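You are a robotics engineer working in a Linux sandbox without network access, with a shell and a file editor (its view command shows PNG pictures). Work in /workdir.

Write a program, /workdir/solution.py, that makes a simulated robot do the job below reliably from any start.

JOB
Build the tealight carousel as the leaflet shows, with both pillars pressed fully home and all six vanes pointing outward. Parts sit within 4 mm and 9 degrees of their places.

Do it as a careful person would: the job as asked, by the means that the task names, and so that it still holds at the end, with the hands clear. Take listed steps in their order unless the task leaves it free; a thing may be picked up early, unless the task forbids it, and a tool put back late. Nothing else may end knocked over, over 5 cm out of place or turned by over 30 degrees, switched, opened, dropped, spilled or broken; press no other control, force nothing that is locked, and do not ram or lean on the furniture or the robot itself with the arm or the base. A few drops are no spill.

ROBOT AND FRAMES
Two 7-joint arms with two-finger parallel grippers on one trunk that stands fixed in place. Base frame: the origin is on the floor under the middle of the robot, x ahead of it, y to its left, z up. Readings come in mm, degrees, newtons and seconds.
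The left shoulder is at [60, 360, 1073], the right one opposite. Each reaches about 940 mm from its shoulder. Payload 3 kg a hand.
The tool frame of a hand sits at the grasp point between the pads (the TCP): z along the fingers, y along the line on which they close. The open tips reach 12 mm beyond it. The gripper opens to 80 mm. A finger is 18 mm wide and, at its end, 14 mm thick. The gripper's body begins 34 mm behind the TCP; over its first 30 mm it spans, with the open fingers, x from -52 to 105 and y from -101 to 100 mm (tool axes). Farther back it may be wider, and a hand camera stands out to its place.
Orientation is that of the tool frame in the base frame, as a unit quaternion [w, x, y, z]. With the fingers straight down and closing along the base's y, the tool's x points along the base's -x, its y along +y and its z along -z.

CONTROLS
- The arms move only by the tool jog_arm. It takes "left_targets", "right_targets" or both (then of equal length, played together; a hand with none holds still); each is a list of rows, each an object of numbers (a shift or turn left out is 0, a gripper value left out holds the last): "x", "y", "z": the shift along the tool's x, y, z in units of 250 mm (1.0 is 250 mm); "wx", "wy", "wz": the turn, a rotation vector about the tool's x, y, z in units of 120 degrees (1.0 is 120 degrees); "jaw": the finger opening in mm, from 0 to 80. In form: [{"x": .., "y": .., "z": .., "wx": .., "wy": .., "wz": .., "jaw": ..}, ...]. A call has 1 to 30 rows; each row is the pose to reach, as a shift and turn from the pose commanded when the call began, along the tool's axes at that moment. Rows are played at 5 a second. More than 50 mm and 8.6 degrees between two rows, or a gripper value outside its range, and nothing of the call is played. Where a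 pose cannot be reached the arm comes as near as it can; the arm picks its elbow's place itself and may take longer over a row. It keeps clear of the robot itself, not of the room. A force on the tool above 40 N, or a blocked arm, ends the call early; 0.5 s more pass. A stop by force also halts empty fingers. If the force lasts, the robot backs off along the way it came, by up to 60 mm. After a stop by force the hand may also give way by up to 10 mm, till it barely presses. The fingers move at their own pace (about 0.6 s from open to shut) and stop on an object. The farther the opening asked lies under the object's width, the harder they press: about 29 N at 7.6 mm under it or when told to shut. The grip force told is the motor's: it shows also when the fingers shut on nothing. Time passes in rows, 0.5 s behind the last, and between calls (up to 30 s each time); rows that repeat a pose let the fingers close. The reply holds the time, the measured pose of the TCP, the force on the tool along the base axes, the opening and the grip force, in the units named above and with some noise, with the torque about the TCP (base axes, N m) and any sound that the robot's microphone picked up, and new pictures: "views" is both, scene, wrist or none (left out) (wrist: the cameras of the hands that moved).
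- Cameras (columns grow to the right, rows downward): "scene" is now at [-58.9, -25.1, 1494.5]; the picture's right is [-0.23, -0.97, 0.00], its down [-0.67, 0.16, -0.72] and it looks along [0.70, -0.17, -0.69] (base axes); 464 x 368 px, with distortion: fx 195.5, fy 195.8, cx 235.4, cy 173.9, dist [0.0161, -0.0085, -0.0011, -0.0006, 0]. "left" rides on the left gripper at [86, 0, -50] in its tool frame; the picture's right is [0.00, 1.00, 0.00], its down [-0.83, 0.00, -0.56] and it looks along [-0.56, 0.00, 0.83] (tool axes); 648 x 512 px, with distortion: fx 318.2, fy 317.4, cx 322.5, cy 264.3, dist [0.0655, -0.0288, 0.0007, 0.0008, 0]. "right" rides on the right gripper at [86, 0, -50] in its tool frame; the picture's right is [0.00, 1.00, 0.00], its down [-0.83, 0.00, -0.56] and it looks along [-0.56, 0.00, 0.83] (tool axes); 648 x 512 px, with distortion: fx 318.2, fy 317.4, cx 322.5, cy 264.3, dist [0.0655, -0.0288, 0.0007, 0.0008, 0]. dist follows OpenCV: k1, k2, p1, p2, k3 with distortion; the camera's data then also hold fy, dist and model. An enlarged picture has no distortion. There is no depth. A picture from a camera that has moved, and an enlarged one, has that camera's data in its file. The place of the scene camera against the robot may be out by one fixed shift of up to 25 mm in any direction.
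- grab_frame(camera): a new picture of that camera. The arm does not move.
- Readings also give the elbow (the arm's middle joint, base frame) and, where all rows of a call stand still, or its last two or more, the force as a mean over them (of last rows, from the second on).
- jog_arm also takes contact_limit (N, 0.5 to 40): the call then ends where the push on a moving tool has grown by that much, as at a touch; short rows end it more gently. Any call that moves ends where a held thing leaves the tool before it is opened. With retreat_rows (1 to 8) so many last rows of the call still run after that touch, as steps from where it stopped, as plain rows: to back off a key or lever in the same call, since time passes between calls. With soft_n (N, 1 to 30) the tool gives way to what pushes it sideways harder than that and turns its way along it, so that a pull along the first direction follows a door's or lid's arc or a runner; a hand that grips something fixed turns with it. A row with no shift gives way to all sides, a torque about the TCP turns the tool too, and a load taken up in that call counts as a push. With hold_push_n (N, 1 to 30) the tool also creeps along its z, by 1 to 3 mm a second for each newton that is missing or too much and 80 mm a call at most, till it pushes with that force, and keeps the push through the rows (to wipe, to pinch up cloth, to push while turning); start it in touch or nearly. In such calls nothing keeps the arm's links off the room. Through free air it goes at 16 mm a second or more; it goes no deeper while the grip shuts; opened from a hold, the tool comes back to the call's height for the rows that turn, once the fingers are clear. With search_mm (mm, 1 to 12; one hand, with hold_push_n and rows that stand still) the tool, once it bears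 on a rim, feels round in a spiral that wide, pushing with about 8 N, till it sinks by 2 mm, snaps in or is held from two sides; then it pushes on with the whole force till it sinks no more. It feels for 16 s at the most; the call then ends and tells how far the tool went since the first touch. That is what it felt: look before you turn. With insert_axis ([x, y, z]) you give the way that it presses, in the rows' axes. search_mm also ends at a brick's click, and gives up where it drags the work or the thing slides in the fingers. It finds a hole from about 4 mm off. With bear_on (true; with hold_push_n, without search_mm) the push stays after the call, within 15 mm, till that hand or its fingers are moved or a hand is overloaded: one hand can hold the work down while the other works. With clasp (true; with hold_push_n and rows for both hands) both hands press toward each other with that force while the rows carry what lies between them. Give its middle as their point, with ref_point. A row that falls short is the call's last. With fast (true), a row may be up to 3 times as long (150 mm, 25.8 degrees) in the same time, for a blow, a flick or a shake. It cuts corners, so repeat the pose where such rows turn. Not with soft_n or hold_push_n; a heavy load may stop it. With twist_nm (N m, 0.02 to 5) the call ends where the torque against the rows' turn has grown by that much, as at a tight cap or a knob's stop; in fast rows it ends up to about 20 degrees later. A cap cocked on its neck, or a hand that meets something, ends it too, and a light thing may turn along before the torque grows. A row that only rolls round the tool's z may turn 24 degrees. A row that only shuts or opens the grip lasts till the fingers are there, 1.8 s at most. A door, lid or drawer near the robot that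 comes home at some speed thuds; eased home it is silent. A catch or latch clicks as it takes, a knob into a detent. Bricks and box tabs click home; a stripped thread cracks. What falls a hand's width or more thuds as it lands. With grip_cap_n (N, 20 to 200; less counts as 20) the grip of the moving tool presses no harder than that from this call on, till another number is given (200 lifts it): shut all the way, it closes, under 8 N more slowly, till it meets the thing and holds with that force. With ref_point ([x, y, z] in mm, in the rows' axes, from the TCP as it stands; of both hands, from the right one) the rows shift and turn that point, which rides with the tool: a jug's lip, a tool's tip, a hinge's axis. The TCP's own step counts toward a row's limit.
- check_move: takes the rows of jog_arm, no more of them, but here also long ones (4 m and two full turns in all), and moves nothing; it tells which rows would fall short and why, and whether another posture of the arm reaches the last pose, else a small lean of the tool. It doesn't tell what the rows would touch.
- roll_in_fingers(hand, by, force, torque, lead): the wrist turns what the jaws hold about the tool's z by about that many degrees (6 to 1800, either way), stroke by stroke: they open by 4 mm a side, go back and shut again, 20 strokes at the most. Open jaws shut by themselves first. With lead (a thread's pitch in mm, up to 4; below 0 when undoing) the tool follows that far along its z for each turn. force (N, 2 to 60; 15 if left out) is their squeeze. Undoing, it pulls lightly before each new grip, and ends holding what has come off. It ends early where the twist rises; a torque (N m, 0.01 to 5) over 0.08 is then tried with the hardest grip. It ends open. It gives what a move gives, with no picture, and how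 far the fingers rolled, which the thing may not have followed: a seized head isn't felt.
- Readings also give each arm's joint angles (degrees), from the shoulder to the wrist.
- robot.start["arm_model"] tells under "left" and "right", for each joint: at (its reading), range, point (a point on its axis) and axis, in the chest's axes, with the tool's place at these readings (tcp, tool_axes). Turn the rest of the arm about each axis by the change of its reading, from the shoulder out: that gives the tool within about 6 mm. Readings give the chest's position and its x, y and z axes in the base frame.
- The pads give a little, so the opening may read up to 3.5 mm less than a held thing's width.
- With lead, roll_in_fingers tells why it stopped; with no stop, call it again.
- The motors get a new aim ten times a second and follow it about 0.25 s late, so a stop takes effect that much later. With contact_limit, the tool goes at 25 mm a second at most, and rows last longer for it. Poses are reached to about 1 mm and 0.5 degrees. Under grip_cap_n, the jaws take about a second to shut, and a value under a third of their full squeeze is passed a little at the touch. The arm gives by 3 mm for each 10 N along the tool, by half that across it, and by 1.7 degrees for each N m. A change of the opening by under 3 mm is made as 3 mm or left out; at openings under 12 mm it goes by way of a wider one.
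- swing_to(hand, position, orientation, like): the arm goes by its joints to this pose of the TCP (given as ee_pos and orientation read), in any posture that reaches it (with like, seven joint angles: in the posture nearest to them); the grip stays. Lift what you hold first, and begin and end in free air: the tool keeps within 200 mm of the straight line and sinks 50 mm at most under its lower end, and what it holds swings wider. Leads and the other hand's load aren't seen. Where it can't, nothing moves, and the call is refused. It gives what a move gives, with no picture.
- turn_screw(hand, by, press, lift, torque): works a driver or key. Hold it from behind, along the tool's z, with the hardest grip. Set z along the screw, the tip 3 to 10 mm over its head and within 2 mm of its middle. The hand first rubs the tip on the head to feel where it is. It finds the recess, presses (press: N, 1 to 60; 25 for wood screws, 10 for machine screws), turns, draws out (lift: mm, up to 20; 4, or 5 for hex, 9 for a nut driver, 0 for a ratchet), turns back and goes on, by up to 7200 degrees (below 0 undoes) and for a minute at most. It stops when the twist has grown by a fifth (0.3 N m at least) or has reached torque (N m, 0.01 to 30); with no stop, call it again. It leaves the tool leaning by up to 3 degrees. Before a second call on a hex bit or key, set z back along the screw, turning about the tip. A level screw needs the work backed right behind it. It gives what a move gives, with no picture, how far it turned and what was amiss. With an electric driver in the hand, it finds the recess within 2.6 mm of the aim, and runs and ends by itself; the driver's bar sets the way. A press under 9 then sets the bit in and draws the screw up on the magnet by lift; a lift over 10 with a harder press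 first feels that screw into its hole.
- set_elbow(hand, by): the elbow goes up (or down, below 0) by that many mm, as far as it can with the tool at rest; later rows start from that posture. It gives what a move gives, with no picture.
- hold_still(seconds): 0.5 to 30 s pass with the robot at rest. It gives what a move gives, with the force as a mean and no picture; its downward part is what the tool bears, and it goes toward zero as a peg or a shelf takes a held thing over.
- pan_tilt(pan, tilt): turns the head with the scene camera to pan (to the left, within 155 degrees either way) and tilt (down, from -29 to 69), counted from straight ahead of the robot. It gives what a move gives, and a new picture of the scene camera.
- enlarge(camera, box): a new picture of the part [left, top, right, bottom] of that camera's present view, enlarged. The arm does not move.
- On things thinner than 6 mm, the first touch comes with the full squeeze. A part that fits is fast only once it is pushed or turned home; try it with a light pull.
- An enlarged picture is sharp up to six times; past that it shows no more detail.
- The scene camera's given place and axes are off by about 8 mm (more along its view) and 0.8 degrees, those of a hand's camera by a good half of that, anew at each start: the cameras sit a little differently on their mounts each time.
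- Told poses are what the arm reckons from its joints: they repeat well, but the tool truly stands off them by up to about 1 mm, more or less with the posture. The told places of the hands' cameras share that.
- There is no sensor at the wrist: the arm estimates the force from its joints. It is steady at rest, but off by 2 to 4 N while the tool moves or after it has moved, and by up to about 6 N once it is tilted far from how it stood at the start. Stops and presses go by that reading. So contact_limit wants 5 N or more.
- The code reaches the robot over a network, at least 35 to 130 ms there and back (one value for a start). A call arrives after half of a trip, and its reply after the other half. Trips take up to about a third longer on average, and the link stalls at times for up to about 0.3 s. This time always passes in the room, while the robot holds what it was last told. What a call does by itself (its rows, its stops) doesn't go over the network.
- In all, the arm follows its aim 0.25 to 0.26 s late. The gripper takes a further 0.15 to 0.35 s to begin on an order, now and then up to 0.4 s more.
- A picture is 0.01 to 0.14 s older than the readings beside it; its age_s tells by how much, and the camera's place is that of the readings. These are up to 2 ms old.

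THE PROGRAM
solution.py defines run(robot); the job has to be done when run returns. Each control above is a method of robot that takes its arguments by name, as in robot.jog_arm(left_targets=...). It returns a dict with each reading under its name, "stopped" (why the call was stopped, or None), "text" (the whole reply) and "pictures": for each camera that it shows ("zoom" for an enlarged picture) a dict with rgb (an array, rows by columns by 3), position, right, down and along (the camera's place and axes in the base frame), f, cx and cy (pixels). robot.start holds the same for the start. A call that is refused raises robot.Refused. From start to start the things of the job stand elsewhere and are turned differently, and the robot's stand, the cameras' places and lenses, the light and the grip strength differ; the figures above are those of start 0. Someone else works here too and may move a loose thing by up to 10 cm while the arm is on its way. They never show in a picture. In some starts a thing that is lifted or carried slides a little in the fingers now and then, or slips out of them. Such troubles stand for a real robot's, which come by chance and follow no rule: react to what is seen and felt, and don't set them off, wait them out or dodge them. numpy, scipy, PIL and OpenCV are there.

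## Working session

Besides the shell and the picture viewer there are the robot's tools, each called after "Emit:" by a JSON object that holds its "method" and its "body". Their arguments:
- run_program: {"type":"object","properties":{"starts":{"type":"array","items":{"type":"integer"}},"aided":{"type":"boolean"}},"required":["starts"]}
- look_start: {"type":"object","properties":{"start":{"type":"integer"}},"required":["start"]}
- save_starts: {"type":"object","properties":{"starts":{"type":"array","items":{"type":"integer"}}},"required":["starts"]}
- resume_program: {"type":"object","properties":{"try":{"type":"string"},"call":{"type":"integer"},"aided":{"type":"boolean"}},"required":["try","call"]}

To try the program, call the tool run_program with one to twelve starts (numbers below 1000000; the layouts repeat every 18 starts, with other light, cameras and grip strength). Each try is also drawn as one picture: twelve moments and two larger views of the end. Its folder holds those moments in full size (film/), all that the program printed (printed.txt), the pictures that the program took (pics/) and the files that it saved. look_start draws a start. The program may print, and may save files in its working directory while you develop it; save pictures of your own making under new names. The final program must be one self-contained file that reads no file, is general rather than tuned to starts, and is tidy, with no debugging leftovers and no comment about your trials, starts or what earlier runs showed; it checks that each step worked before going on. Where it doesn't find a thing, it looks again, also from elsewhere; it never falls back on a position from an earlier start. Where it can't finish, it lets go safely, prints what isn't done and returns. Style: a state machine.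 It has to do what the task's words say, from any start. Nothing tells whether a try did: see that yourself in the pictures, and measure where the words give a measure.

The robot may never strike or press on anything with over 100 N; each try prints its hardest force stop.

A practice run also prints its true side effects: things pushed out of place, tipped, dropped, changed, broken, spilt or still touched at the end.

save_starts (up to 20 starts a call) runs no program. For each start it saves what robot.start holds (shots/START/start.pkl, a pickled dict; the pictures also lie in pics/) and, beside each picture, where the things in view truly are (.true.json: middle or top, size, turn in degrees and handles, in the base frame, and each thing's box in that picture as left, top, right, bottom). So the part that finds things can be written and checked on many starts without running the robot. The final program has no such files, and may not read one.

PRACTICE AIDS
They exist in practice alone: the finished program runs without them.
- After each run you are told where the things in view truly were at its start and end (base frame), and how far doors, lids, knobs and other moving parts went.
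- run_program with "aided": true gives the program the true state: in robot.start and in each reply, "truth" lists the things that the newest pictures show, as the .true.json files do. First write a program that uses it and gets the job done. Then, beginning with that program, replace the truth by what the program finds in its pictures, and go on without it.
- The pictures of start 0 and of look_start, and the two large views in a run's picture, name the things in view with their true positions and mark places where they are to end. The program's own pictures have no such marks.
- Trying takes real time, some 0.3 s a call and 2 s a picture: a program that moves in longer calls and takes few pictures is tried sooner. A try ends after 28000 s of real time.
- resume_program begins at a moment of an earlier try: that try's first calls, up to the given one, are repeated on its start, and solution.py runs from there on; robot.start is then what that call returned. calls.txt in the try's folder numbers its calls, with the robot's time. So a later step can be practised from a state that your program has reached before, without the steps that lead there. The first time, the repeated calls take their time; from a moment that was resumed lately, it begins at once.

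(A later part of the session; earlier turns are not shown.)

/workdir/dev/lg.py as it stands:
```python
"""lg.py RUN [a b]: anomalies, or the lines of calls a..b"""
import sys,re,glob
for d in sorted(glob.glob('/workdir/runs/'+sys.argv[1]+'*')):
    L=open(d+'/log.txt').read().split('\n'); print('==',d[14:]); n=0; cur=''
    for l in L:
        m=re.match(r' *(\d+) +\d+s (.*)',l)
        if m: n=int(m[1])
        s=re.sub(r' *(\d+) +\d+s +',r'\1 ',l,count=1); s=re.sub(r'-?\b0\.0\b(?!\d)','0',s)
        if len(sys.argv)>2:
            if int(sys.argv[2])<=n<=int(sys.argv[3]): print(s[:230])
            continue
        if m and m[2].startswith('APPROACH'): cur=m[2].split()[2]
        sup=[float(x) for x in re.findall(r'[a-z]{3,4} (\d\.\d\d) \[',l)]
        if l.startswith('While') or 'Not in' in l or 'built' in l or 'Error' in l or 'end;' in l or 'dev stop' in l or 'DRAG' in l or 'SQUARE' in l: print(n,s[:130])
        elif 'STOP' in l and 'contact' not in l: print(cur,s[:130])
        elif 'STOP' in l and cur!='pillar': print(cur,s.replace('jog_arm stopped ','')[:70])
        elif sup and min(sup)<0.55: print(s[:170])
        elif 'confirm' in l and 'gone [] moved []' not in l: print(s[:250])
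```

View /workdir/dev/mont.png

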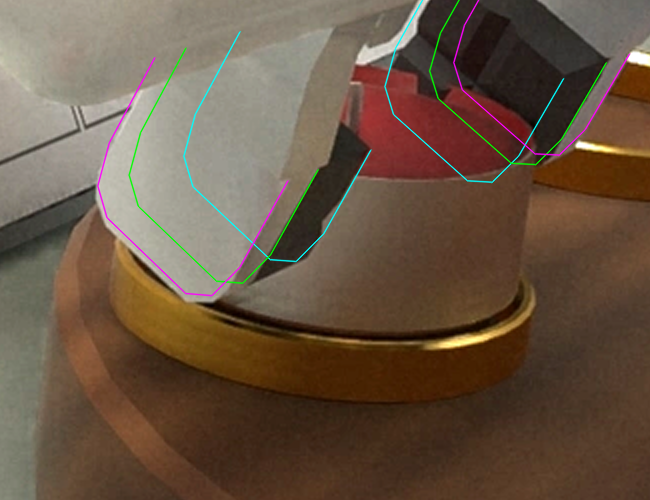

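```bash
cd /workdir && python3 dev/lg.py 023_start15; python3 dev/lg.py 023_start15 95 110;  python3 dev/lg.py 023_start15 455 490; cat src/c_vision.py | sed -n 60,216p
```

```text
== 023_start15
102 While in state 'grasp': the right fingers stand at 0 mm, not on the tealight.
143 confirm: gone [('tealight', '[619.7 86.1 741.1]')] moved [('tealight', '[-0.4 0.2 -2.5 1.7 2.4 2.5]')]
143 search tealight colour 0.82 edges 0.77 doubt 0.00 [687.0 107.9 739.9] tilt 1
== 023_start15
95 m010 base 0.76 [0 -0.1 0 0 0 0.1] | teal 0.98 [0 0 0.1 0.1 0.2 -0.8] misfit [0.2 0.1 0.1] drift [0 0 0]
95 APPROACH right tealight cost 0.6 at [619.1 85.7 760.2] tilt 1 w 38.0 skew [0 0 0] part tilt 1
102 m011 teal 0.94 [0.5 0.7 0.9 0.4 0.2 0.1] drift 
While in state 'grasp': the right fingers stand at 0 mm, not on the tealight.
104 RECOVER 
106 SURVEY 
== 023_start15
455 LEG left 11 apart 4 [41.6 56.0 -3.3 78.5 -15.9 0.2 2.0] [15.5 21.6 -2.2 106.2 -7.7 30.6 -3.9] off [0.6 0.5 -0.8 -0.4 1.3 -0.1 -1.2] [2.3 0.6 -2.4 -0.2 0.2 -0.2]
459 LEG right 9 apart 31 [24.6 30.8 -14.6 103.9 7.8 41.3 31.3] [28.4 28.1 -11.3 124.8 10.8 25.8 96.5] off [11.5 1.7 -10.8 -0.7 11.1 2.1 -7.4] [-0.2 -0.5 0.7 -0.2 0.3 -0.1]
462 m057 beam 0.94 [-0.2 -0.5 -0.1 0 0 -0.1] drift 
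467 m058 beam 0.89 [0 0 -0.1 0 0 -0.2] drift 
467 INSERT right cost 0.1 opening 21.8
468 LEG right 13 apart 26 [28.8 30.4 -11.6 124.1 12.3 24.2 95.6] [19.4 31.8 -4.7 102.5 5.5 45.0 4.6] off [-10.3 0.5 11.5 -0.5 -8.8 0.6 5.4] [0.5 0.3 -1.1 -0.3 0.3 0.1]
472 sag right tool [-1.4 4.3 0.1 -0.8 -0.3 -0.2] there [-0.8 2.7 0.4]
473 m059 turn 0.94 [0.3 0 0.1 -0.4 0.3 -0.6] | pill 0.88 [0.2 0.4 0.1 -0.2 -0.1 0] | pill 0.85 [0 0.3 0 0 0 0] drift 
479 sag left tool [2.4 4.0 0.9 -0.8 0.3 -0.2] there [1.9 2.8 1.1]
481 m060 turn 0.87 [0.1 0 0.1 0.1 0.1 0.4] | pill 0.84 [0.2 0.1 0.1 0 0.1 0] | pill 0.93 [0.2 -0.1 0.1 -0.1 0.1 0] | beam 0.79 [-0.3 0 0.3 0.2 -0.1 0.1] misfit [2.4 85.5 0.3] drift [-0.4 0.2 0]

    return cv2.remap(image, pixels.astype(np.float32), None, cv2.INTER_LINEAR, borderMode=cv2.BORDER_REPLICATE)


def lumps_on_rays(eye, points, bodies):
    """Yields body, lump and where each ray enters and leaves it, for the lumps that come near any of the rays."""
    rays = unit(points - eye)
    for body in bodies:
        if length(np.cross(rays, body.centre - eye)).min() < body.shape.radius:
            back = inverse(body.pose)
            local_eye, local_points = carry(back, eye)[0], carry(back, points)
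            local_rays = rays @ body.pose[:3, :3]
            for lump in body.shape.lumps:
                near = length(np.cross(local_rays, lump.centre - local_eye)) < lump.radius
                if near.any():
                    enter, leave = np.ones(len(points)), np.zeros(len(points))
                    enter[near], leave[near] = lump.crossing(local_eye, local_points[near])
                    yield body, lump, enter, leave


def outline(body, view, scene, count=240):
    """Points on the body's visible outlines, the outward normals of their planes of sight, and their pieces."""
    eye = carry(inverse(body.pose), origin(view.pose))[0]
    pieces = body.shape.pieces
    edges, owners = [], []
    for i, piece in enumerate(pieces):
        sight = eye - piece.edges[:, 0]
        if isinstance(piece, Mark):
            seen = ((sight * piece.must_face).sum(1) > 0) & ((sight * piece.must_not_face).sum(1) < 0)
            seen &= angle(sight, -piece.must_not_face[0]) < (75 if piece.colour == "shade" else 85)
        else:
            seen = (sight[:, None] * piece.edge_normals).sum(-1).prod(1) < 0
        edges.append(piece.edges[seen])
        owners += [i] * seen.sum()
    edges, owners = np.concatenate(edges), np.array(owners, int)
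    span = length(np.cross(unit(edges[:, 0] - eye), unit(edges[:, 1] - eye)))
    span *= np.array([(sum(span[owners == i]) + 1e-6) ** -0.3 for i in range(len(pieces))])[owners]
    at = np.interp((np.arange(count) + 0.5) / count * span.sum(), np.append(0, span.cumsum()), np.arange(len(span) + 1))
    edges, owners = edges[at.astype(int)], owners[at.astype(int)]
    points = edges[:, 0] + (at % 1)[:, None] * (edges[:, 1] - edges[:, 0])
    normals = unit(np.cross(edges[:, 0] - eye, edges[:, 1] - eye))
    inside = np.array([piece.centre for piece in pieces])[owners] - eye
    normals *= -np.sign((normals * inside).sum(1))[:, None]
    colours = body.shape.colours[owners]

    world = carry(body.pose, points)
    keep = view.shows(view.project(world)[0], 6)
    beside = carry(body.pose, points + 0.4 * normals)
    marked = np.array([isinstance(piece, Mark) for piece in pieces])[owners]
    others = [other for other in scene if other is not body] + view.blockers
    for other, lump, enter, leave in lumps_on_rays(origin(view.pose), beside, [body] + others):
        crossed = (leave > enter) & ~(marked & (lump is body.shape.lumps[0]) & (other is body))
        keep &= ~(crossed & (enter < 0.998)) & ~(crossed & (colours == lump.colour) & (other is body))
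    return points[keep], normals[keep], owners[keep]


def edge_candidates(view, points, normals, colours, reach, count=4):
    """For each outline point, the likeliest edges within reach: their planes of sight (camera axes) and scores."""
    pixels, depth = view.project(points)
    across = unit((normals @ view.pose[:3, :3])[:, :2])
    along = across[:, ::-1] * (1, -1)
    wanted = reach * view.focal / np.median(depth)
    pitch = max(1.0, wanted / 24)
    steps = np.arange(-int(wanted / pitch) - 8, int(wanted / pitch) + 9) * pitch
    lines = pixels[:, None] + steps[:, None] * across[:, None]
    rgb = sum(sample(view.rgb, lines + k * pitch * along[:, None]) for k in (-2, -1, 0, 1, 2)) / 5
    tones = rgb @ CONTRAST
    slope = ndimage.gaussian_filter1d(tones, 1.2, axis=1, order=1)
    size = length(slope)
    grain = np.median(size)
    strength = np.maximum(size - grain, 0) / (ndimage.uniform_filter1d(tones[..., 0], 7, axis=1) + 15)
    score = strength / (strength + 0.04) * side_agreement(view, rgb, slope, colours)
    before, after = np.roll(size, 1, 1), np.roll(size, -1, 1)
    score *= (size >= before) & (size > after) & view.shows(lines, 2)
    score[:, :6] = score[:, -6:] = 0
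    offset = steps + pitch * 0.5 * (after - before) / np.maximum(2 * size - before - after, 1e-6)
    best = np.argsort(-score, axis=1)[:, :count]
    score, offset = np.take_along_axis(score, best, 1), np.take_along_axis(offset, best, 1)
    found = pixels[:, None] + np.where(score > 0, offset, 0)[..., None] * across[:, None] - view.middle
    planes = np.dstack([np.repeat(across[:, None], count, 1), -(found * across[:, None]).sum(-1) / view.focal])
    return unit(planes), score


def side_agreement(view, rgb, slope, colours):
    """How well the colours on the two sides of each spot on the lines suit the edge of a piece of its colour."""
    shares = colour_shares(rgb, view.cast)
    agreement = np.ones(rgb.shape[:2])
    for colour in set(colours):
        rows = colours == colour
        if colour in ("shade", "black"):
            agreement[rows] = np.where(slope[rows, :, 0] > 0, 1.0, 0.1)
        elif colour != "metal":
            own = ndimage.uniform_filter1d(shares[colour][rows], 3, axis=1)
            kin = ndimage.uniform_filter1d(shares[KINDRED.get(colour, colour)][rows], 3, axis=1)
            agreement[rows] = (0.15 + 0.85 * np.roll(kin, 3, 1)) * (1 - 0.6 * np.roll(own, -4, 1))
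    return agreement


def fit(loose, views, scene, reaches=(3.0, 1.2, 0.6), drift=None, mounts=False):
    """Moves the loose bodies till their outlines lie on the edges in the views.

    loose maps each body to how far it may be off: along and about the axes of its pivot. drift gives, for each hand,
    how far its pictures may have been taken from their told poses. With mounts, one common correction of each hand's
    camera is found as well. Returns for each body the share of its outline that was found, and these corrections.
    """
    bodies = list(loose)
    hands = sorted({view.hand for view in views}) if mounts else []
    drift = drift or {}
    spreads = [loose[body] for body in bodies] + [(6, 6, 6, 0.8, 0.8, 0.8)] * len(hands)
    spreads += [drift.get(view.hand, 0.2) * np.array([1, 1, 1, 0.15, 0.15, 0.15]) for view in views]
    stiffness = 1 / np.square(np.array(spreads, float).ravel())
    x = np.zeros((len(spreads), 6))
    blocks = [[len(bodies) + len(hands) + j] + [len(bodies) + i for i, hand in enumerate(hands) if hand == view.hand]
              for j, view in enumerate(views)]
    pivots, view_starts = [body.pivot for body in bodies], [view.pose for view in views]
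    body_starts = [inverse(body.pivot) @ body.pose for body in bodies]
    for reach in reaches:
        matches = []
        for (i, body), (j, view) in itertools.product(enumerate(bodies), enumerate(views)):
            if body.shape is OPEN_PADS and body is not view.pads:
                continue
            points, normals, owners = outline(body, view, scene)
            if len(points) > 5:
                world, normals = carry(body.pose, points), normals @ body.pose[:3, :3].T
                colours = body.shape.colours[owners]
                matches.append((i, j, points) + edge_candidates(view, world, normals, colours, reach))
        for width in reach * np.array([0.7, 0.5, 0.35, 0.25, 0.25]):
            curvature, pull = np.diag(stiffness), stiffness * x.ravel()
            found, wanted = np.zeros((2, len(bodies)))
            for i, j, points, planes, scores in matches:
                body, view = bodies[i], views[j]
                world = carry(body.pose, points)
                local = (world - origin(view.pose)) @ view.pose[:3, :3]
                pixel = np.median(local[:, 2]) / view.focal
                errors = (planes * local[:, None]).sum(-1)
                weights = scores / (1 + np.square(errors / max(width, 0.6 * pixel))) ** 2
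                rows = np.arange(len(points)), weights.argmax(1)
                error, weight, plane = errors[rows], weights[rows], planes[rows]
                normal = plane @ view.pose[:3, :3].T @ pivots[i][:3, :3]
                lever = carry(inverse(pivots[i]), world) - x[i, :3]
                of_body = np.hstack([normal, np.radians(np.cross(lever, normal))])
                of_view = -np.hstack([plane, np.radians(np.cross(local, plane))])
                jacobian = np.hstack([of_body] + [of_view] * len(blocks[j]))
                index = (6 * np.array([i] + blocks[j])[:, None] + np.arange(6)).ravel()
                weighted = jacobian.T * weight / np.square(0.3 + 1.5 * pixel)
                curvature[np.ix_(index, index)] += weighted @ jacobian
                pull[index] += weighted @ error
                found[i] += ((np.abs(error) < 0.3 + pixel) * np.minimum(scores[rows] / 0.3, 1)).sum()
                wanted[i] += len(points)
            x -= np.linalg.solve(curvature, pull).reshape(-1, 6)
            for i, body in enumerate(bodies):
                body.move_to(pivots[i] @ nudged(HERE, x[i]) @ body_starts[i], bodies)
            for j, view in enumerate(views):
                view.pose = view_starts[j] @ nudged(HERE, x[blocks[j]].sum(0))
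    for view, pose in zip(views, view_starts):
        view.fitted, view.pose = view.pose, pose
    support = dict(zip(bodies, (found + 20 * UNSEEN) / (wanted + 20)))
    return support, {hand: nudged(HERE, x[len(bodies) + i]) for i, hand in enumerate(hands)}
```

```bash
cd /workdir && tail -25 runs/023_start15/printed.txt; ls runs/023_start15 runs/023_start15/pics | grep -v "^m0\|^cp\|^sv" | tail -12; sed -n 95,181p src/d_search.py
```

```text
    if not any(passes(gate, goal, offset) for offset in offsets):
               ~~~~~~^^^^^^^^^^^^^^^^^^^^
  File "solution.py", line 2176, in passes
    line_up(gate, offset)
    ~~~~~~~^^^^^^^^^^^^^^
  File "solution.py", line 2170, in line_up
    self.measure_seat(hand.load, gate)
    ~~~~~~~~~~~~~~~~~^^^^^^^^^^^^^^^^^
  File "solution.py", line 2365, in measure_seat
    support = self.stock.measure(loose, [hand, self.cell.other(hand)], points, reach)
  File "solution.py", line 1977, in measure
    catch_up(part, loose[part], views, cell.scene(), drift)
    ~~~~~~~~^^^^^^^^^^^^^^^^^^^^^^^^^^^^^^^^^^^^^^^^^^^^^^^
  File "solution.py", line 815, in catch_up
    support = fit({body: np.multiply(slack, 2)}, views, scene, (4.0, 1.5, 0.8), drift)[0][body]
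              ~~~^^^^^^^^^^^^^^^^^^^^^^^^^^^^^^^^^^^^^^^^^^^^^^^^^^^^^^^^^^^^^^^^^^^^^
  File "solution.py", line 2412, in fit
    out = _fit(loose, views, scene, reaches, drift, mounts)
  File "solution.py", line 644, in fit
    points, normals, owners = outline(body, view, scene)
                              ~~~~~~~^^^^^^^^^^^^^^^^^^^
  File "solution.py", line 561, in outline
    edges, owners = edges[at.astype(int)], owners[at.astype(int)]
                    ~~~~~^^^^^^^^^^^^^^^^
IndexError: index 0 is out of bounds for axis 0 with size 0
519_zoom.json
519_zoom.png
525_zoom.json
525_zoom.png
526_zoom.json
526_zoom.png
527_zoom.json
527_zoom.png
530_zoom.json
530_zoom.png
531_zoom.json
531_zoom.png
    """The pose turned about the shape's own axis so that its holes lie on the darkest spots."""
    poses = pose @ about(Z, np.arange(-180 / shape.symmetry, 180 / shape.symmetry, 1.5))
    contrast = np.zeros(len(poses))
    for view in views:
        light = np.log(cv2.GaussianBlur(view.rgb.mean(2), (0, 0), 1.0) + 10)
        for mark in shape.marks:
            rim = mark.corners - mark.centre
            inner, outer = (view.project(carry(poses, mark.centre + rim * k))[0] for k in (0.6, 1.6))
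            step = np.median(sample(light, outer), 1) - sample(light, inner).mean(1)
            contrast += np.clip(step, -0.3, 0.6) * view.shows(outer).all(1)
    return poses[contrast.argmax()]


class Find(namedtuple("Find", "pose colour edges doubt")):
    """A pose, how well the colours and the edges agree with it, and how unlikely it was beforehand."""

    @property
    def score(self):
        return self.colour + self.edges - self.doubt


def on_edges(shape, pose, views, evidence, known, slack, doubt=0.0, drift=None):
    body = Body(shape, pose)
    if shape in (BASE, TURNTABLE, HUB):
        fit({body: slack}, views, known, (4.0, 2.0), drift)
        body.pose = spun(shape, body.pose, views)
    support = fit({body: slack}, views, known, (4.0, 2.0, 1.0), drift)[0][body]
    return Find(body.pose, rating(shape, body.pose[None], evidence)[0], support, doubt)


def catch_up(body, slack, views, scene, drift):
    """Moves the body to where it fits clearly better, in case it has slipped or spun farther than one fit reaches."""
    start, pivot, finds = body.pose, body.pivot, []
    steps = RANDOM.uniform(-1, 1, (48, 6)) * np.linspace(3, 8, 48)[:, None] * slack * (np.array(slack) >= 1)
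    if body.seat and body.shape in SPINNERS:
        steps = np.outer(sorted(np.arange(-174, 180, 12), key=abs), (0, 0, 0, 0, 0, 1))
    for count, step in enumerate(np.vstack([np.zeros(6), steps])):
        body.move_to(pivot @ nudged(HERE, step) @ inverse(pivot) @ start)
        support = fit({body: np.multiply(slack, 2)}, views, scene, (4.0, 1.5, 0.8), drift)[0][body]
        if body.markers:
            markers = {Body(marker.shape, marker.pose): (1, 1, 1, 2, 2, 2) for marker in body.markers}
            others = [other for other in scene if other not in body.markers] + list(markers)
            support = (support + np.mean(list(fit(markers, views, others, (4.0, 1.5), drift)[0].values()))) / 2
        finds.append((support - 0.05 * (count > 0), body.pose if count else start))
        if max(find[0] for find in finds) > (0.55 if body.shape is BASE else 0.78):
            break
    body.move_to(max(finds, key=lambda find: find[0])[1])


def camera_error(bodies, views, scene, offsets):
    """The correction of the views' camera, near one of the offsets, that lays the bodies' outlines on the edges."""
    told, tries = [view.pose for view in views], []
    for offset in offsets:
        for view, pose in zip(views, told):
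            view.pose = pose @ shift(offset)
        support, errors = fit(dict.fromkeys(bodies, FIXED), views, scene, (4.0, 2.0, 1.0), mounts=True)
        tries.append((np.mean(list(support.values())) - length(offset) / 500, shift(offset) @ errors[views[0].hand]))
    error = max(tries, key=lambda tried: tried[0])[1]
    for view, pose in zip(views, told):
        view.pose = pose @ error
    return error


def search(shape, views, known, area, racks, count=900):
    """The likeliest pose of one more thing of this shape: in the racks, or on their table within the area."""
    evidence, top = [Evidence(view, shape, known) for view in views], racks[2, 3]
    rests = [(rest, ON_TOP, 0.0) for rest in shape.usual]
    if shape.fallen:
        poses = np.array(shape.usual + shape.fallen)[RANDOM.integers(len(shape.usual + shape.fallen), size=count)]
        askew = shape.grounded(turn(RANDOM.normal(size=(count, 3)) * 20) @ poses)
        rests += [(rest, ON_TOP, 0.12) for rest in shape.fallen]
        rests += [(shift(np.outer(RANDOM.choice([0, 0, 10, BASE_TOP], count), Z)) @ askew, ANY_WAY, 0.18)]
    spins = about(Z, RANDOM.uniform(-1, 1, count) * (5 if shape is RACKS else 180))
    poses = np.concatenate([shift(top * Z) @ spins @ rest for rest, _, _ in rests])
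    groups = np.split(onto_colour(shape, poses, evidence, area), len(rests))
    if shape.racked:
        groups, rests = groups + [racks @ np.array(shape.racked)], rests + [(None, ON_TOP, 0.0)]
    leaders = []
    for poses, (_, freedom, doubt) in zip(groups, rests):
        poses, scores = improved(shape, poses, freedom, evidence, 8.0, top - 1)
        slack = (3, 3, 1, 1.5, 1.5, 8) if freedom is ON_TOP else (3, 3, 3, 8, 8, 8)
        others = np.flatnonzero(length(origin(poses) - origin(poses[0])) > 10)
        leaders += [(scores[i] - doubt, poses[i], slack, doubt) for i in [0, *others[:1]]]
    leaders.sort(key=lambda leader: -leader[0])
    finds = [on_edges(shape, pose, views, evidence, known, slack, doubt)
             for score, pose, slack, doubt in leaders[:6] if score > leaders[0][0] - 0.3]
    return max(finds, key=lambda find: find.score)
```

```bash
cd /workdir && python3 dev/lg.py 023_start12; python3 dev/lg.py 023_start12 598 665; python3 dev/lg.py 023_start7;  python3 dev/lg.py 023_start1 | head -12; python3 dev/lg.py 023_start2
```

```text
== 023_start12
618 While in state 'release': the vane doesn't sit right.
653 confirm: gone [('vane', '[817.9 -133.5 958.2]')] moved [('beam', '[-0.1 -0.4 -2.1 0.2 -0.3 0.6]'), ('hub', '[-0.1 -0.2 -2.1 0.5 -0.2 0.5]'), ('tealight', '[-0.6 0.3 -2.5 0.1 1.7 9.5]'), ('tealight', '[-0.6 -0.4 -2.4 0.5 1.5 9.2]'), ('tealight', '
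863 confirm: gone [] moved [('vane', '[1.0 1.5 -1.4 0.2 -1.5 0.7]'), ('vane', '[0.6 2.8 -1.4 -0.1 -1.6 0.9]'), ('vane', '[0.4 2.1 -1.1 0.2 -0.4 1.3]')]
863 The carousel is built.
865 end; real 962 s, cpu 203 s, mishaps 1
== 023_start12
598 LEG left 13 apart 13 [7.9 58.2 8.7 71.0 62.7 90.1 28.0] [-8.5 -9.7 -1.0 131.3 -0.2 58.3 -9.3] off [15.2 0.1 -14.5 -0.6 -2.7 0.3 1.7] [3.1 -0.2 1.0 -0.1 0 -0.5]
598 INSERT right cost 0.4 opening 6.1
602 sag right tool [1.0 0.4 1.9 -0.4 0.2 -0.7] there [0.6 0 2.0]
606 sag left tool [0.3 2.0 1.3 -0.5 0 -0.7] there [-1.1 -1.4 2.1]
608 m088 hub 0.89 [0.1 -0.2 0.3 0.1 0.4 0.2] | vane 0.95 [-1.5 0 1.5 -0.3 -0.3 0.4] misfit [2.9 36.6 3.2] drift [-0.4 -0.2 0.1]
612 m089 hub 0.91 [-0.1 0.1 0.2 -0.1 0 -0.2] | vane 0.96 [-0.2 0 0.2 -0.1 0 0.2] misfit [0.3 17.1 0.4] drift [-0.5 -0.1 0]
613 slide right off [-0.5 0 0.4 -0.1 0.3 0.2] F [0.1 -1.0 0.2] [0.2 0.2 0.3]
618 m090 hub 0.90 [0.3 0.1 0 -2.3 0.4 0.7] | vane 0.57 [-0.2 -0.4 -1.1 -0.1 0.1 -0.3] misfit [9.0 2.7 4.4] drift [-0.5 0.2 0.1]
While in state 'release': the vane doesn't sit right.
618 RECOVER 
618 SURVEY 
622 LEG right 8 apart 26 [12.3 50.7 -0.3 50.4 17.9 74.9 -78.8] [14.0 29.4 0.8 81.1 8.1 67.7 -19.5] off [11.4 0.5 -15.0 -0.1 8.1 0.9 -4.3] [-0.3 -0.8 0.5 0.1 -0.2 0]
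634 LEG left 11 apart 51 [6.9 27.7 21.4 87.2 -14.3 60.6 -61.6] [14.2 29.8 2.7 83.5 -9.5 53.4 -150.2] off [-19.9 3.2 26.1 -1.0 -17.0 3.2 8.6] [0.2 0.6 0.6 0.3 0 -0.1]
645 LEG right 9 apart 32 [5.1 29.4 -14.5 82.8 7.6 68.8 2.2] [5.7 24.8 -1.1 87.4 0.5 67.8 80.5] off [15.9 1.2 -19.7 0 9.3 0.4 -5.3] [-0.2 -0.5 0.5 0.1 -0.1 0]
650 LEG right 12 apart 44 [0.3 28.1 12.2 82.8 -6.3 69.8 -0.8] [12.9 30.4 2.3 78.6 -1.2 71.0 -88.2] off [-17.4 2.5 23.6 -0.5 -13.0 1.3 6.9] [0.2 -0.2 -0.1 0.1 0.2 -0.2]
653 confirm: gone [('vane', '[817.9 -133.5 958.2]')] moved [('beam', '[-0.1 -0.4 -2.1 0.2 -0.3 0.6]'), ('hub', '[-0.1 -0.2 -2.1 0.5 -0.2 0.5]'), ('tealight', '[-0.6 0.3 -2.5 0.1 1.7 9.5]'), ('tealight', '[-0.6 -0.4 -2.4 0.5 1.5 9.
653 parts 20 seated 15 top 739.8 [795.6 25.0 739.8]
653 APPROACH left vane cost 8.8 at [569.2 -249.1 759.2] tilt 23 w 1.8 skew [-22.0 0 11.7] part tilt 83
660 m091 vane 0.93 [3.2 -2.1 0.2 0.5 -1.3 0.5] drift 
665 m092 vane 0.91 [0.3 0.2 -0.1 -0.6 0.2 -0.5] drift 
665 HAND_OVER left cost 5.3 opening 1.4
== 023_start7
tealight 52 STOP in row 12 (left hand): contact
165 m019 teal 0.25 [0.1 0 0 0 0 -0.3] drift 
165 While in state 'approach': the tealight is not where it was.
197 confirm: gone [] moved [('tealight', '[0 -0.9 -2.1 1.5 0.9 11.6]'), ('tealight', '[0.3 -0.8 -2.6 1.0 1.5 -9.8]')]
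197 search tealight colour 0.78 edges 0.80 doubt 0.00 [654.7 -173.1 739.7] tilt 1
hub 585 STOP in row 12 (right hand): contact
596 596 SQUARE_UP 
634 confirm: gone [] moved [('beam', '[0.1 -1.9 -0.8 0.5 -0.1 0.5]'), ('hub', '[1.3 -2.1 -1.0 0.5 0.3 0.2]'), ('finial', '[-0.2 -2.4 -0.6 0 -0.7 -6.0]'), ('finial', '[0.9 -2.2 -0.9 0 -0.5 8.0]'), ('tree', '[-0.5 -2.9 -1.0 -0.1 1.1 -1.9]'), ('tealight
634 search vane colour 0.92 edges 0.90 doubt 0.00 [877.0 -566.9 743.3] tilt 83
931 The carousel is built.
931 end; real 1009 s, cpu 202 s, mishaps 1
== 023_start1
550 m079 hub 0.17 [-0.2 0 0 0 -0.1 0.7] drift 
550 While in state 'approach': the hub is not where it was.
583 confirm: gone [] moved [('base', '[-0.7 -1.6 -1.1 0 0 -0.3]'), ('beam', '[0 -3.7 -2.7 0.7 -0.3 0]'), ('pillar', '[-0.6 -2.6 -1.1 0.4 0 -0.3]'), ('pillar', '[0 -2.6 -1.1 0.3 -0.1 -0.3]'), ('turntable', '[-1.1 -1.9 -1.9 0.8 0.3 3.2]'), ('tealight',
583 search hub colour 0.89 edges 0.93 doubt 0.00 [620.9 108.7 739.3] tilt 1
860 The carousel is built.
862 end; real 971 s, cpu 210 s, mishaps 1
== 023_start12
618 While in state 'release': the vane doesn't sit right.
653 confirm: gone [('vane', '[817.9 -133.5 958.2]')] moved [('beam', '[-0.1 -0.4 -2.1 0.2 -0.3 0.6]'), ('hub', '[-0.1 -0.2 -2.1 0.5 -0.2 0.5]'), ('tealight', '[-0.6 0.3 -2.5 0.1 1.7 9.5]'), ('tealight', '[-0.6 -0.4 -2.4 0.5 1.5 9.2]'), ('tealight', '
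863 confirm: gone [] moved [('vane', '[1.0 1.5 -1.4 0.2 -1.5 0.7]'), ('vane', '[0.6 2.8 -1.4 -0.1 -1.6 0.9]'), ('vane', '[0.4 2.1 -1.1 0.2 -0.4 1.3]')]
863 The carousel is built.
== 023_start2
31 search turntable colour 0.12 edges 0.93 doubt 0.00 [867.9 -80.0 740.0] tilt 29
889 confirm: gone [] moved [('beam', '[-1.3 -0.2 -2.6 -0.2 -0.2 -0.2]'), ('turntable', '[-1.6 -0.5 -1.5 -0.1 0.1 3.7]'), ('hub', '[-1.1 -0.4 -3.2 -1.2 -1.5 0.5]'), ('tealight', '[-1.8 -0.2 -3.4 0.5 1.6 -7.7]'), ('tealight', '[-1.7 0.4 -3.4 1.1 1.7 -6
889 The carousel is built.
893 end; real 1000 s, cpu 200 s, mishaps 0
```

```bash
cd /workdir && cat dev/mont.py; python3 dev/mont.py 023_start12 1000 90
```

```text
"""mont.py RUN out w m1 m2 ..: montage of overlays"""
import sys,cv2,numpy as np
run,w=sys.argv[1],int(sys.argv[2]); ims=[]
for m in sys.argv[3:]:
    side=m[-1] if m[-1] in 'ab' else ''
    im=cv2.imread(f'/workdir/runs/{run}/m{int(m.rstrip("ab")):03d}.jpg')
    parts=[im[:,i:i+648] for i in range(0,im.shape[1],648)]
    ims+=[cv2.resize(p,(w,w*512//648),interpolation=cv2.INTER_AREA) for i,p in enumerate(parts) if not side or i=='ab'.index(side)]
n=max(1,1300//w)
while len(ims)%n and len(ims)>n: ims.append(0*ims[0])
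cv2.imwrite('/workdir/dev/mont.png',np.vstack([np.hstack(ims[i:i+n]) for i in range(0,len(ims),n)]))
```

View /workdir/runs/023_start12/m090.jpg

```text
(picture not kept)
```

```bash
cd /workdir && grep -h -B1 "APPROACH\|SPIN\|SURVEY" runs/023_start*/log.txt | grep "| vane" | sed 's/.*hub/hub/' | cut -c1-140 | head -30; sed -n 40,80p dev/refit.py; sed -n 1,58p src/c_vision.py
```

```text
hub 0.89 [-0.1 -0.2 -0.3 -1.7 -0.0 -0.2] | vane 0.95 [0.1 0.8 -0.5 0.1 -0.1 0.1] misfit [0.3 0.5 2.7] drift [0.2 -0.3 0.3]
hub 0.90 [0.5 0.3 -0.2 -0.1 1.8 0.2] | vane 0.96 [0.1 0.1 0.0 -0.0 0.0 0.0] misfit [0.6 0.6 2.5] drift [0.2 -0.2 0.3]
hub 0.86 [0.4 0.3 0.1 -0.2 -1.5 -0.3] | vane 0.95 [-0.5 0.1 0.2 -1.8 -3.2 -0.2] misfit [0.4 0.4 2.5] drift [-0.1 -0.4 0.1]
hub 0.87 [-0.3 -0.2 0.1 0.2 1.8 0.4] | vane 0.95 [-0.0 -0.0 0.1 2.3 4.2 -0.5] misfit [0.5 0.5 3.0] drift [0.0 -0.4 -0.2]
hub 0.87 [-0.1 0.2 -0.3 1.1 -0.1 0.9] | vane 0.94 [-0.2 0.0 0.5 3.4 -0.5 0.8] misfit [0.4 0.5 2.5] drift [0.2 -0.6 0.8]
hub 0.84 [-0.6 0.4 -0.3 0.6 -1.8 -0.2] | vane 0.92 [-1.5 -0.1 -0.2 2.5 -3.8 0.4] misfit [0.3 0.4 2.8] drift [0.5 0.1 0.3]
hub 0.92 [0.3 0.3 0.2 -0.1 0.6 0.7] | vane 0.97 [0.9 0.4 0.5 -1.3 2.9 0.3] misfit [0.2 0.5 2.4] drift [0.0 0.0 0.3]
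hub 0.93 [-0.0 0.5 -0.5 -0.0 -0.4 -0.4] | vane 0.94 [-0.2 -0.1 -0.2 -1.6 -2.5 -0.4] misfit [0.4 0.4 2.5] drift [-0.4 -0.2 -0.2]
hub 0.91 [-0.1 0.5 0.0 0.6 0.6 0.7] | vane 0.95 [0.3 -0.4 0.5 2.3 2.1 0.6] misfit [0.3 0.5 2.5] drift [0.2 -0.1 0.1]
hub 0.91 [0.0 0.8 -0.0 1.4 0.8 0.2] | vane 0.92 [0.3 -0.7 0.6 3.9 0.3 0.1] misfit [0.6 0.5 2.5] drift [0.3 -0.8 0.5]
hub 0.88 [-0.4 -0.6 -0.3 0.5 -1.2 -0.7] | vane 0.94 [-1.5 -1.0 0.1 1.5 -4.6 0.2] misfit [0.7 0.3 3.5] drift [0.1 -0.8 -0.2]
hub 0.90 [0.2 0.0 0.0 -1.9 -0.0 -0.1] | vane 0.92 [-0.4 0.9 0.4 -4.0 1.5 -0.4] misfit [0.3 0.6 2.7] drift [0.0 -0.4 0.4]
hub 0.90 [0.5 0.5 0.0 0.1 2.0 0.5] | vane 0.93 [1.2 0.9 0.0 -1.0 4.4 -0.3] misfit [0.4 0.8 2.6] drift [0.7 -0.3 -0.4]
hub 0.89 [0.5 -0.1 -0.1 0.2 0.4 0.5] | vane 0.95 [0.6 -0.8 0.3 2.2 2.3 -0.5] misfit [0.8 0.4 2.8] drift [-0.1 -0.6 0.3]
hub 0.91 [0.3 0.0 -0.1 -0.5 -1.4 -0.4] | vane 0.94 [-0.3 0.2 0.7 -2.3 -2.8 -0.6] misfit [0.5 0.5 2.4] drift [-0.5 0.1 0.4]
hub 0.89 [-0.4 0.1 -0.0 1.3 1.1 0.2] | vane 0.94 [-0.2 -0.5 -0.2 3.7 1.1 -0.1] misfit [0.5 0.5 2.5] drift [0.4 -1.0 0.8]
hub 0.89 [-0.2 -0.6 -0.4 0.4 -1.4 -0.1] | vane 0.94 [-1.1 -0.8 -0.1 1.2 -4.0 -0.1] misfit [0.5 0.3 2.9] drift [-0.4 -0.6 0.5]
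hub 0.85 [-0.2 0.2 -0.0 -2.3 -0.2 0.0] | vane 0.95 [-0.0 0.2 -0.0 -0.0 0.0 -0.0] misfit [0.4 0.5 2.6] drift [0.2 -0.1 -0.0]
hub 0.92 [0.2 0.5 0.1 -0.3 0.8 -0.3] | vane 0.97 [0.5 0.5 0.6 -1.1 2.9 -0.3] misfit [0.3 0.5 2.5] drift [-0.2 -0.2 0.3]
hub 0.87 [0.3 0.1 0.1 0.8 0.6 0.2] | vane 0.95 [0.7 0.1 0.2 2.3 2.7 -0.5] misfit [0.4 0.6 2.6] drift [0.2 -0.3 0.0]
hub 0.93 [0.4 0.3 -0.2 -0.7 -0.4 -0.2] | vane 0.95 [-0.1 0.5 0.3 -2.1 -2.8 -0.3] misfit [0.3 0.5 2.5] drift [-0.4 -0.4 0.2]
hub 0.86 [0.1 0.3 -0.1 1.3 1.0 -0.0] | vane 0.95 [-0.0 0.1 0.4 3.7 1.1 0.0] misfit [0.3 0.5 2.6] drift [-0.1 -0.2 0.6]
hub 0.81 [-0.9 -0.6 -0.5 0.9 -1.4 0.3] | vane 0.95 [-1.4 -0.8 -0.0 2.2 -4.0 -0.1] misfit [0.3 0.4 2.7] drift [0.2 -0.6 -0.0]
        bl=[Body(SH[n] if n in SH else Shape(n,[Lump(x) for x in L]),p) for n,p,L in v['blockers']]
        views.append(View(dict(rgb=cv2.imdecode(v['jpg'],1),f=v['f'],cx=v['cx'],cy=v['cy']),v['pose'],v['hand'],v['cast'],bl))
    for i in d['held']: c.parts[i].grip=HERE; c.right.load=c.parts[i]
    return b,views
def sheet(views,bodies,scene,out='/workdir/pics/m.png',cols=3):
    ims=[]
    for v in views:
        im=np.clip(v.rgb[...,::-1]*1.1,0,255).astype('u1').copy()
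        for b in bodies:
            pts=outline(b,v,scene,120)[0]
            if len(pts):
                for x,y in v.project(carry(b.pose,pts))[0]: cv2.circle(im,(int(x*16),int(y*16)),6,(255,255,0),-1,cv2.LINE_AA,4)
        ims.append(cv2.resize(im[::-1,::-1],(648,512)))
    ims+=[ims[0]*0]*(-len(ims)%cols)
    cv2.imwrite(out,np.vstack([np.hstack(ims[i:i+cols]) for i in range(0,len(ims),cols)]))
# ---------------------------------------------------------------------------------------------------------------------
# Vision: fitting the models to the edges in pictures
# ---------------------------------------------------------------------------------------------------------------------

CONTRAST = np.array([[1 / 3, 1, 0], [1 / 3, -1, 1], [1 / 3, 0, -1]], np.float32) * np.float32([1, 2, 2])
# The support that is granted to a body whose outline is hidden.
UNSEEN = 0.62
KINDRED = {"wood": "warm", "walnut": "warm", "brass": "warm", "white": "grey"}


def ramp(values, low, high):
    return np.clip((values - low) / (high - low), 0, 1)


def chroma(rgb):
    return -np.diff(np.log(rgb + 3), axis=-1)


def colour_shares(rgb, cast):
    """How much each pixel is of each colour, from 0 to 1. The cast is the chroma that the camera gives to the mat."""
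    a, b = np.moveaxis(chroma(rgb) - cast, -1, 0)
    red, green = ramp(a - 1.2 * np.maximum(b, 0), 0.3, 0.5), ramp(-a, 0.18, 0.34)
    warm = ramp(a + b, 0.2, 0.36) * (1 - red) * (1 - green)
    walnut = warm * ramp(a - b, 0.04, 0.13)
    grey = 1 - np.maximum(np.maximum(red, green), warm)
    return {"red": red, "green": green, "warm": warm, "walnut": walnut, "wood": warm - walnut, "grey": grey,
            "brass": warm * ramp(b, 0.35, 0.55), "white": grey * ramp(a, 0.01, 0.05)}


class View:
    """A picture without distortion, with the pose of its camera and the hands as they stood when it was taken."""

    def __init__(self, picture, pose, hand, cast, blockers=()):
        self.rgb = picture["rgb"].astype(np.float32)
        self.focal, self.middle = picture["f"], np.array([picture["cx"], picture["cy"]])
        self.size = np.array(self.rgb.shape[1::-1])
        self.pose, self.hand, self.cast, self.blockers = pose, hand, cast, list(blockers)
        self.pads = None

    def shares(self):
        """The picture's colours, with white and black told from the mat by their brightness."""
        rgb = cv2.GaussianBlur(self.rgb, (0, 0), 1.0 if self.focal > 600 else 0.6)
        shares, light = colour_shares(rgb, self.cast), rgb.mean(2)
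        mat = np.median(light[shares["grey"] >= np.percentile(shares["grey"], 80)])
        return dict(shares, white=shares["white"] * (light > 1.12 * mat), black=light < 0.45 * mat, brass=shares["wood"])

    def project(self, points):
        """Pixels and depths of points of the base frame."""
        local = (points - origin(self.pose)) @ self.pose[:3, :3]
        depth = np.maximum(local[..., 2], 1.0)
        return local[..., :2] / depth[..., None] * self.focal + self.middle, depth

    def shows(self, pixels, border=0):
        return ((pixels >= border) & (pixels <= self.size - 1 - border)).all(-1)


def sample(image, pixels):
```

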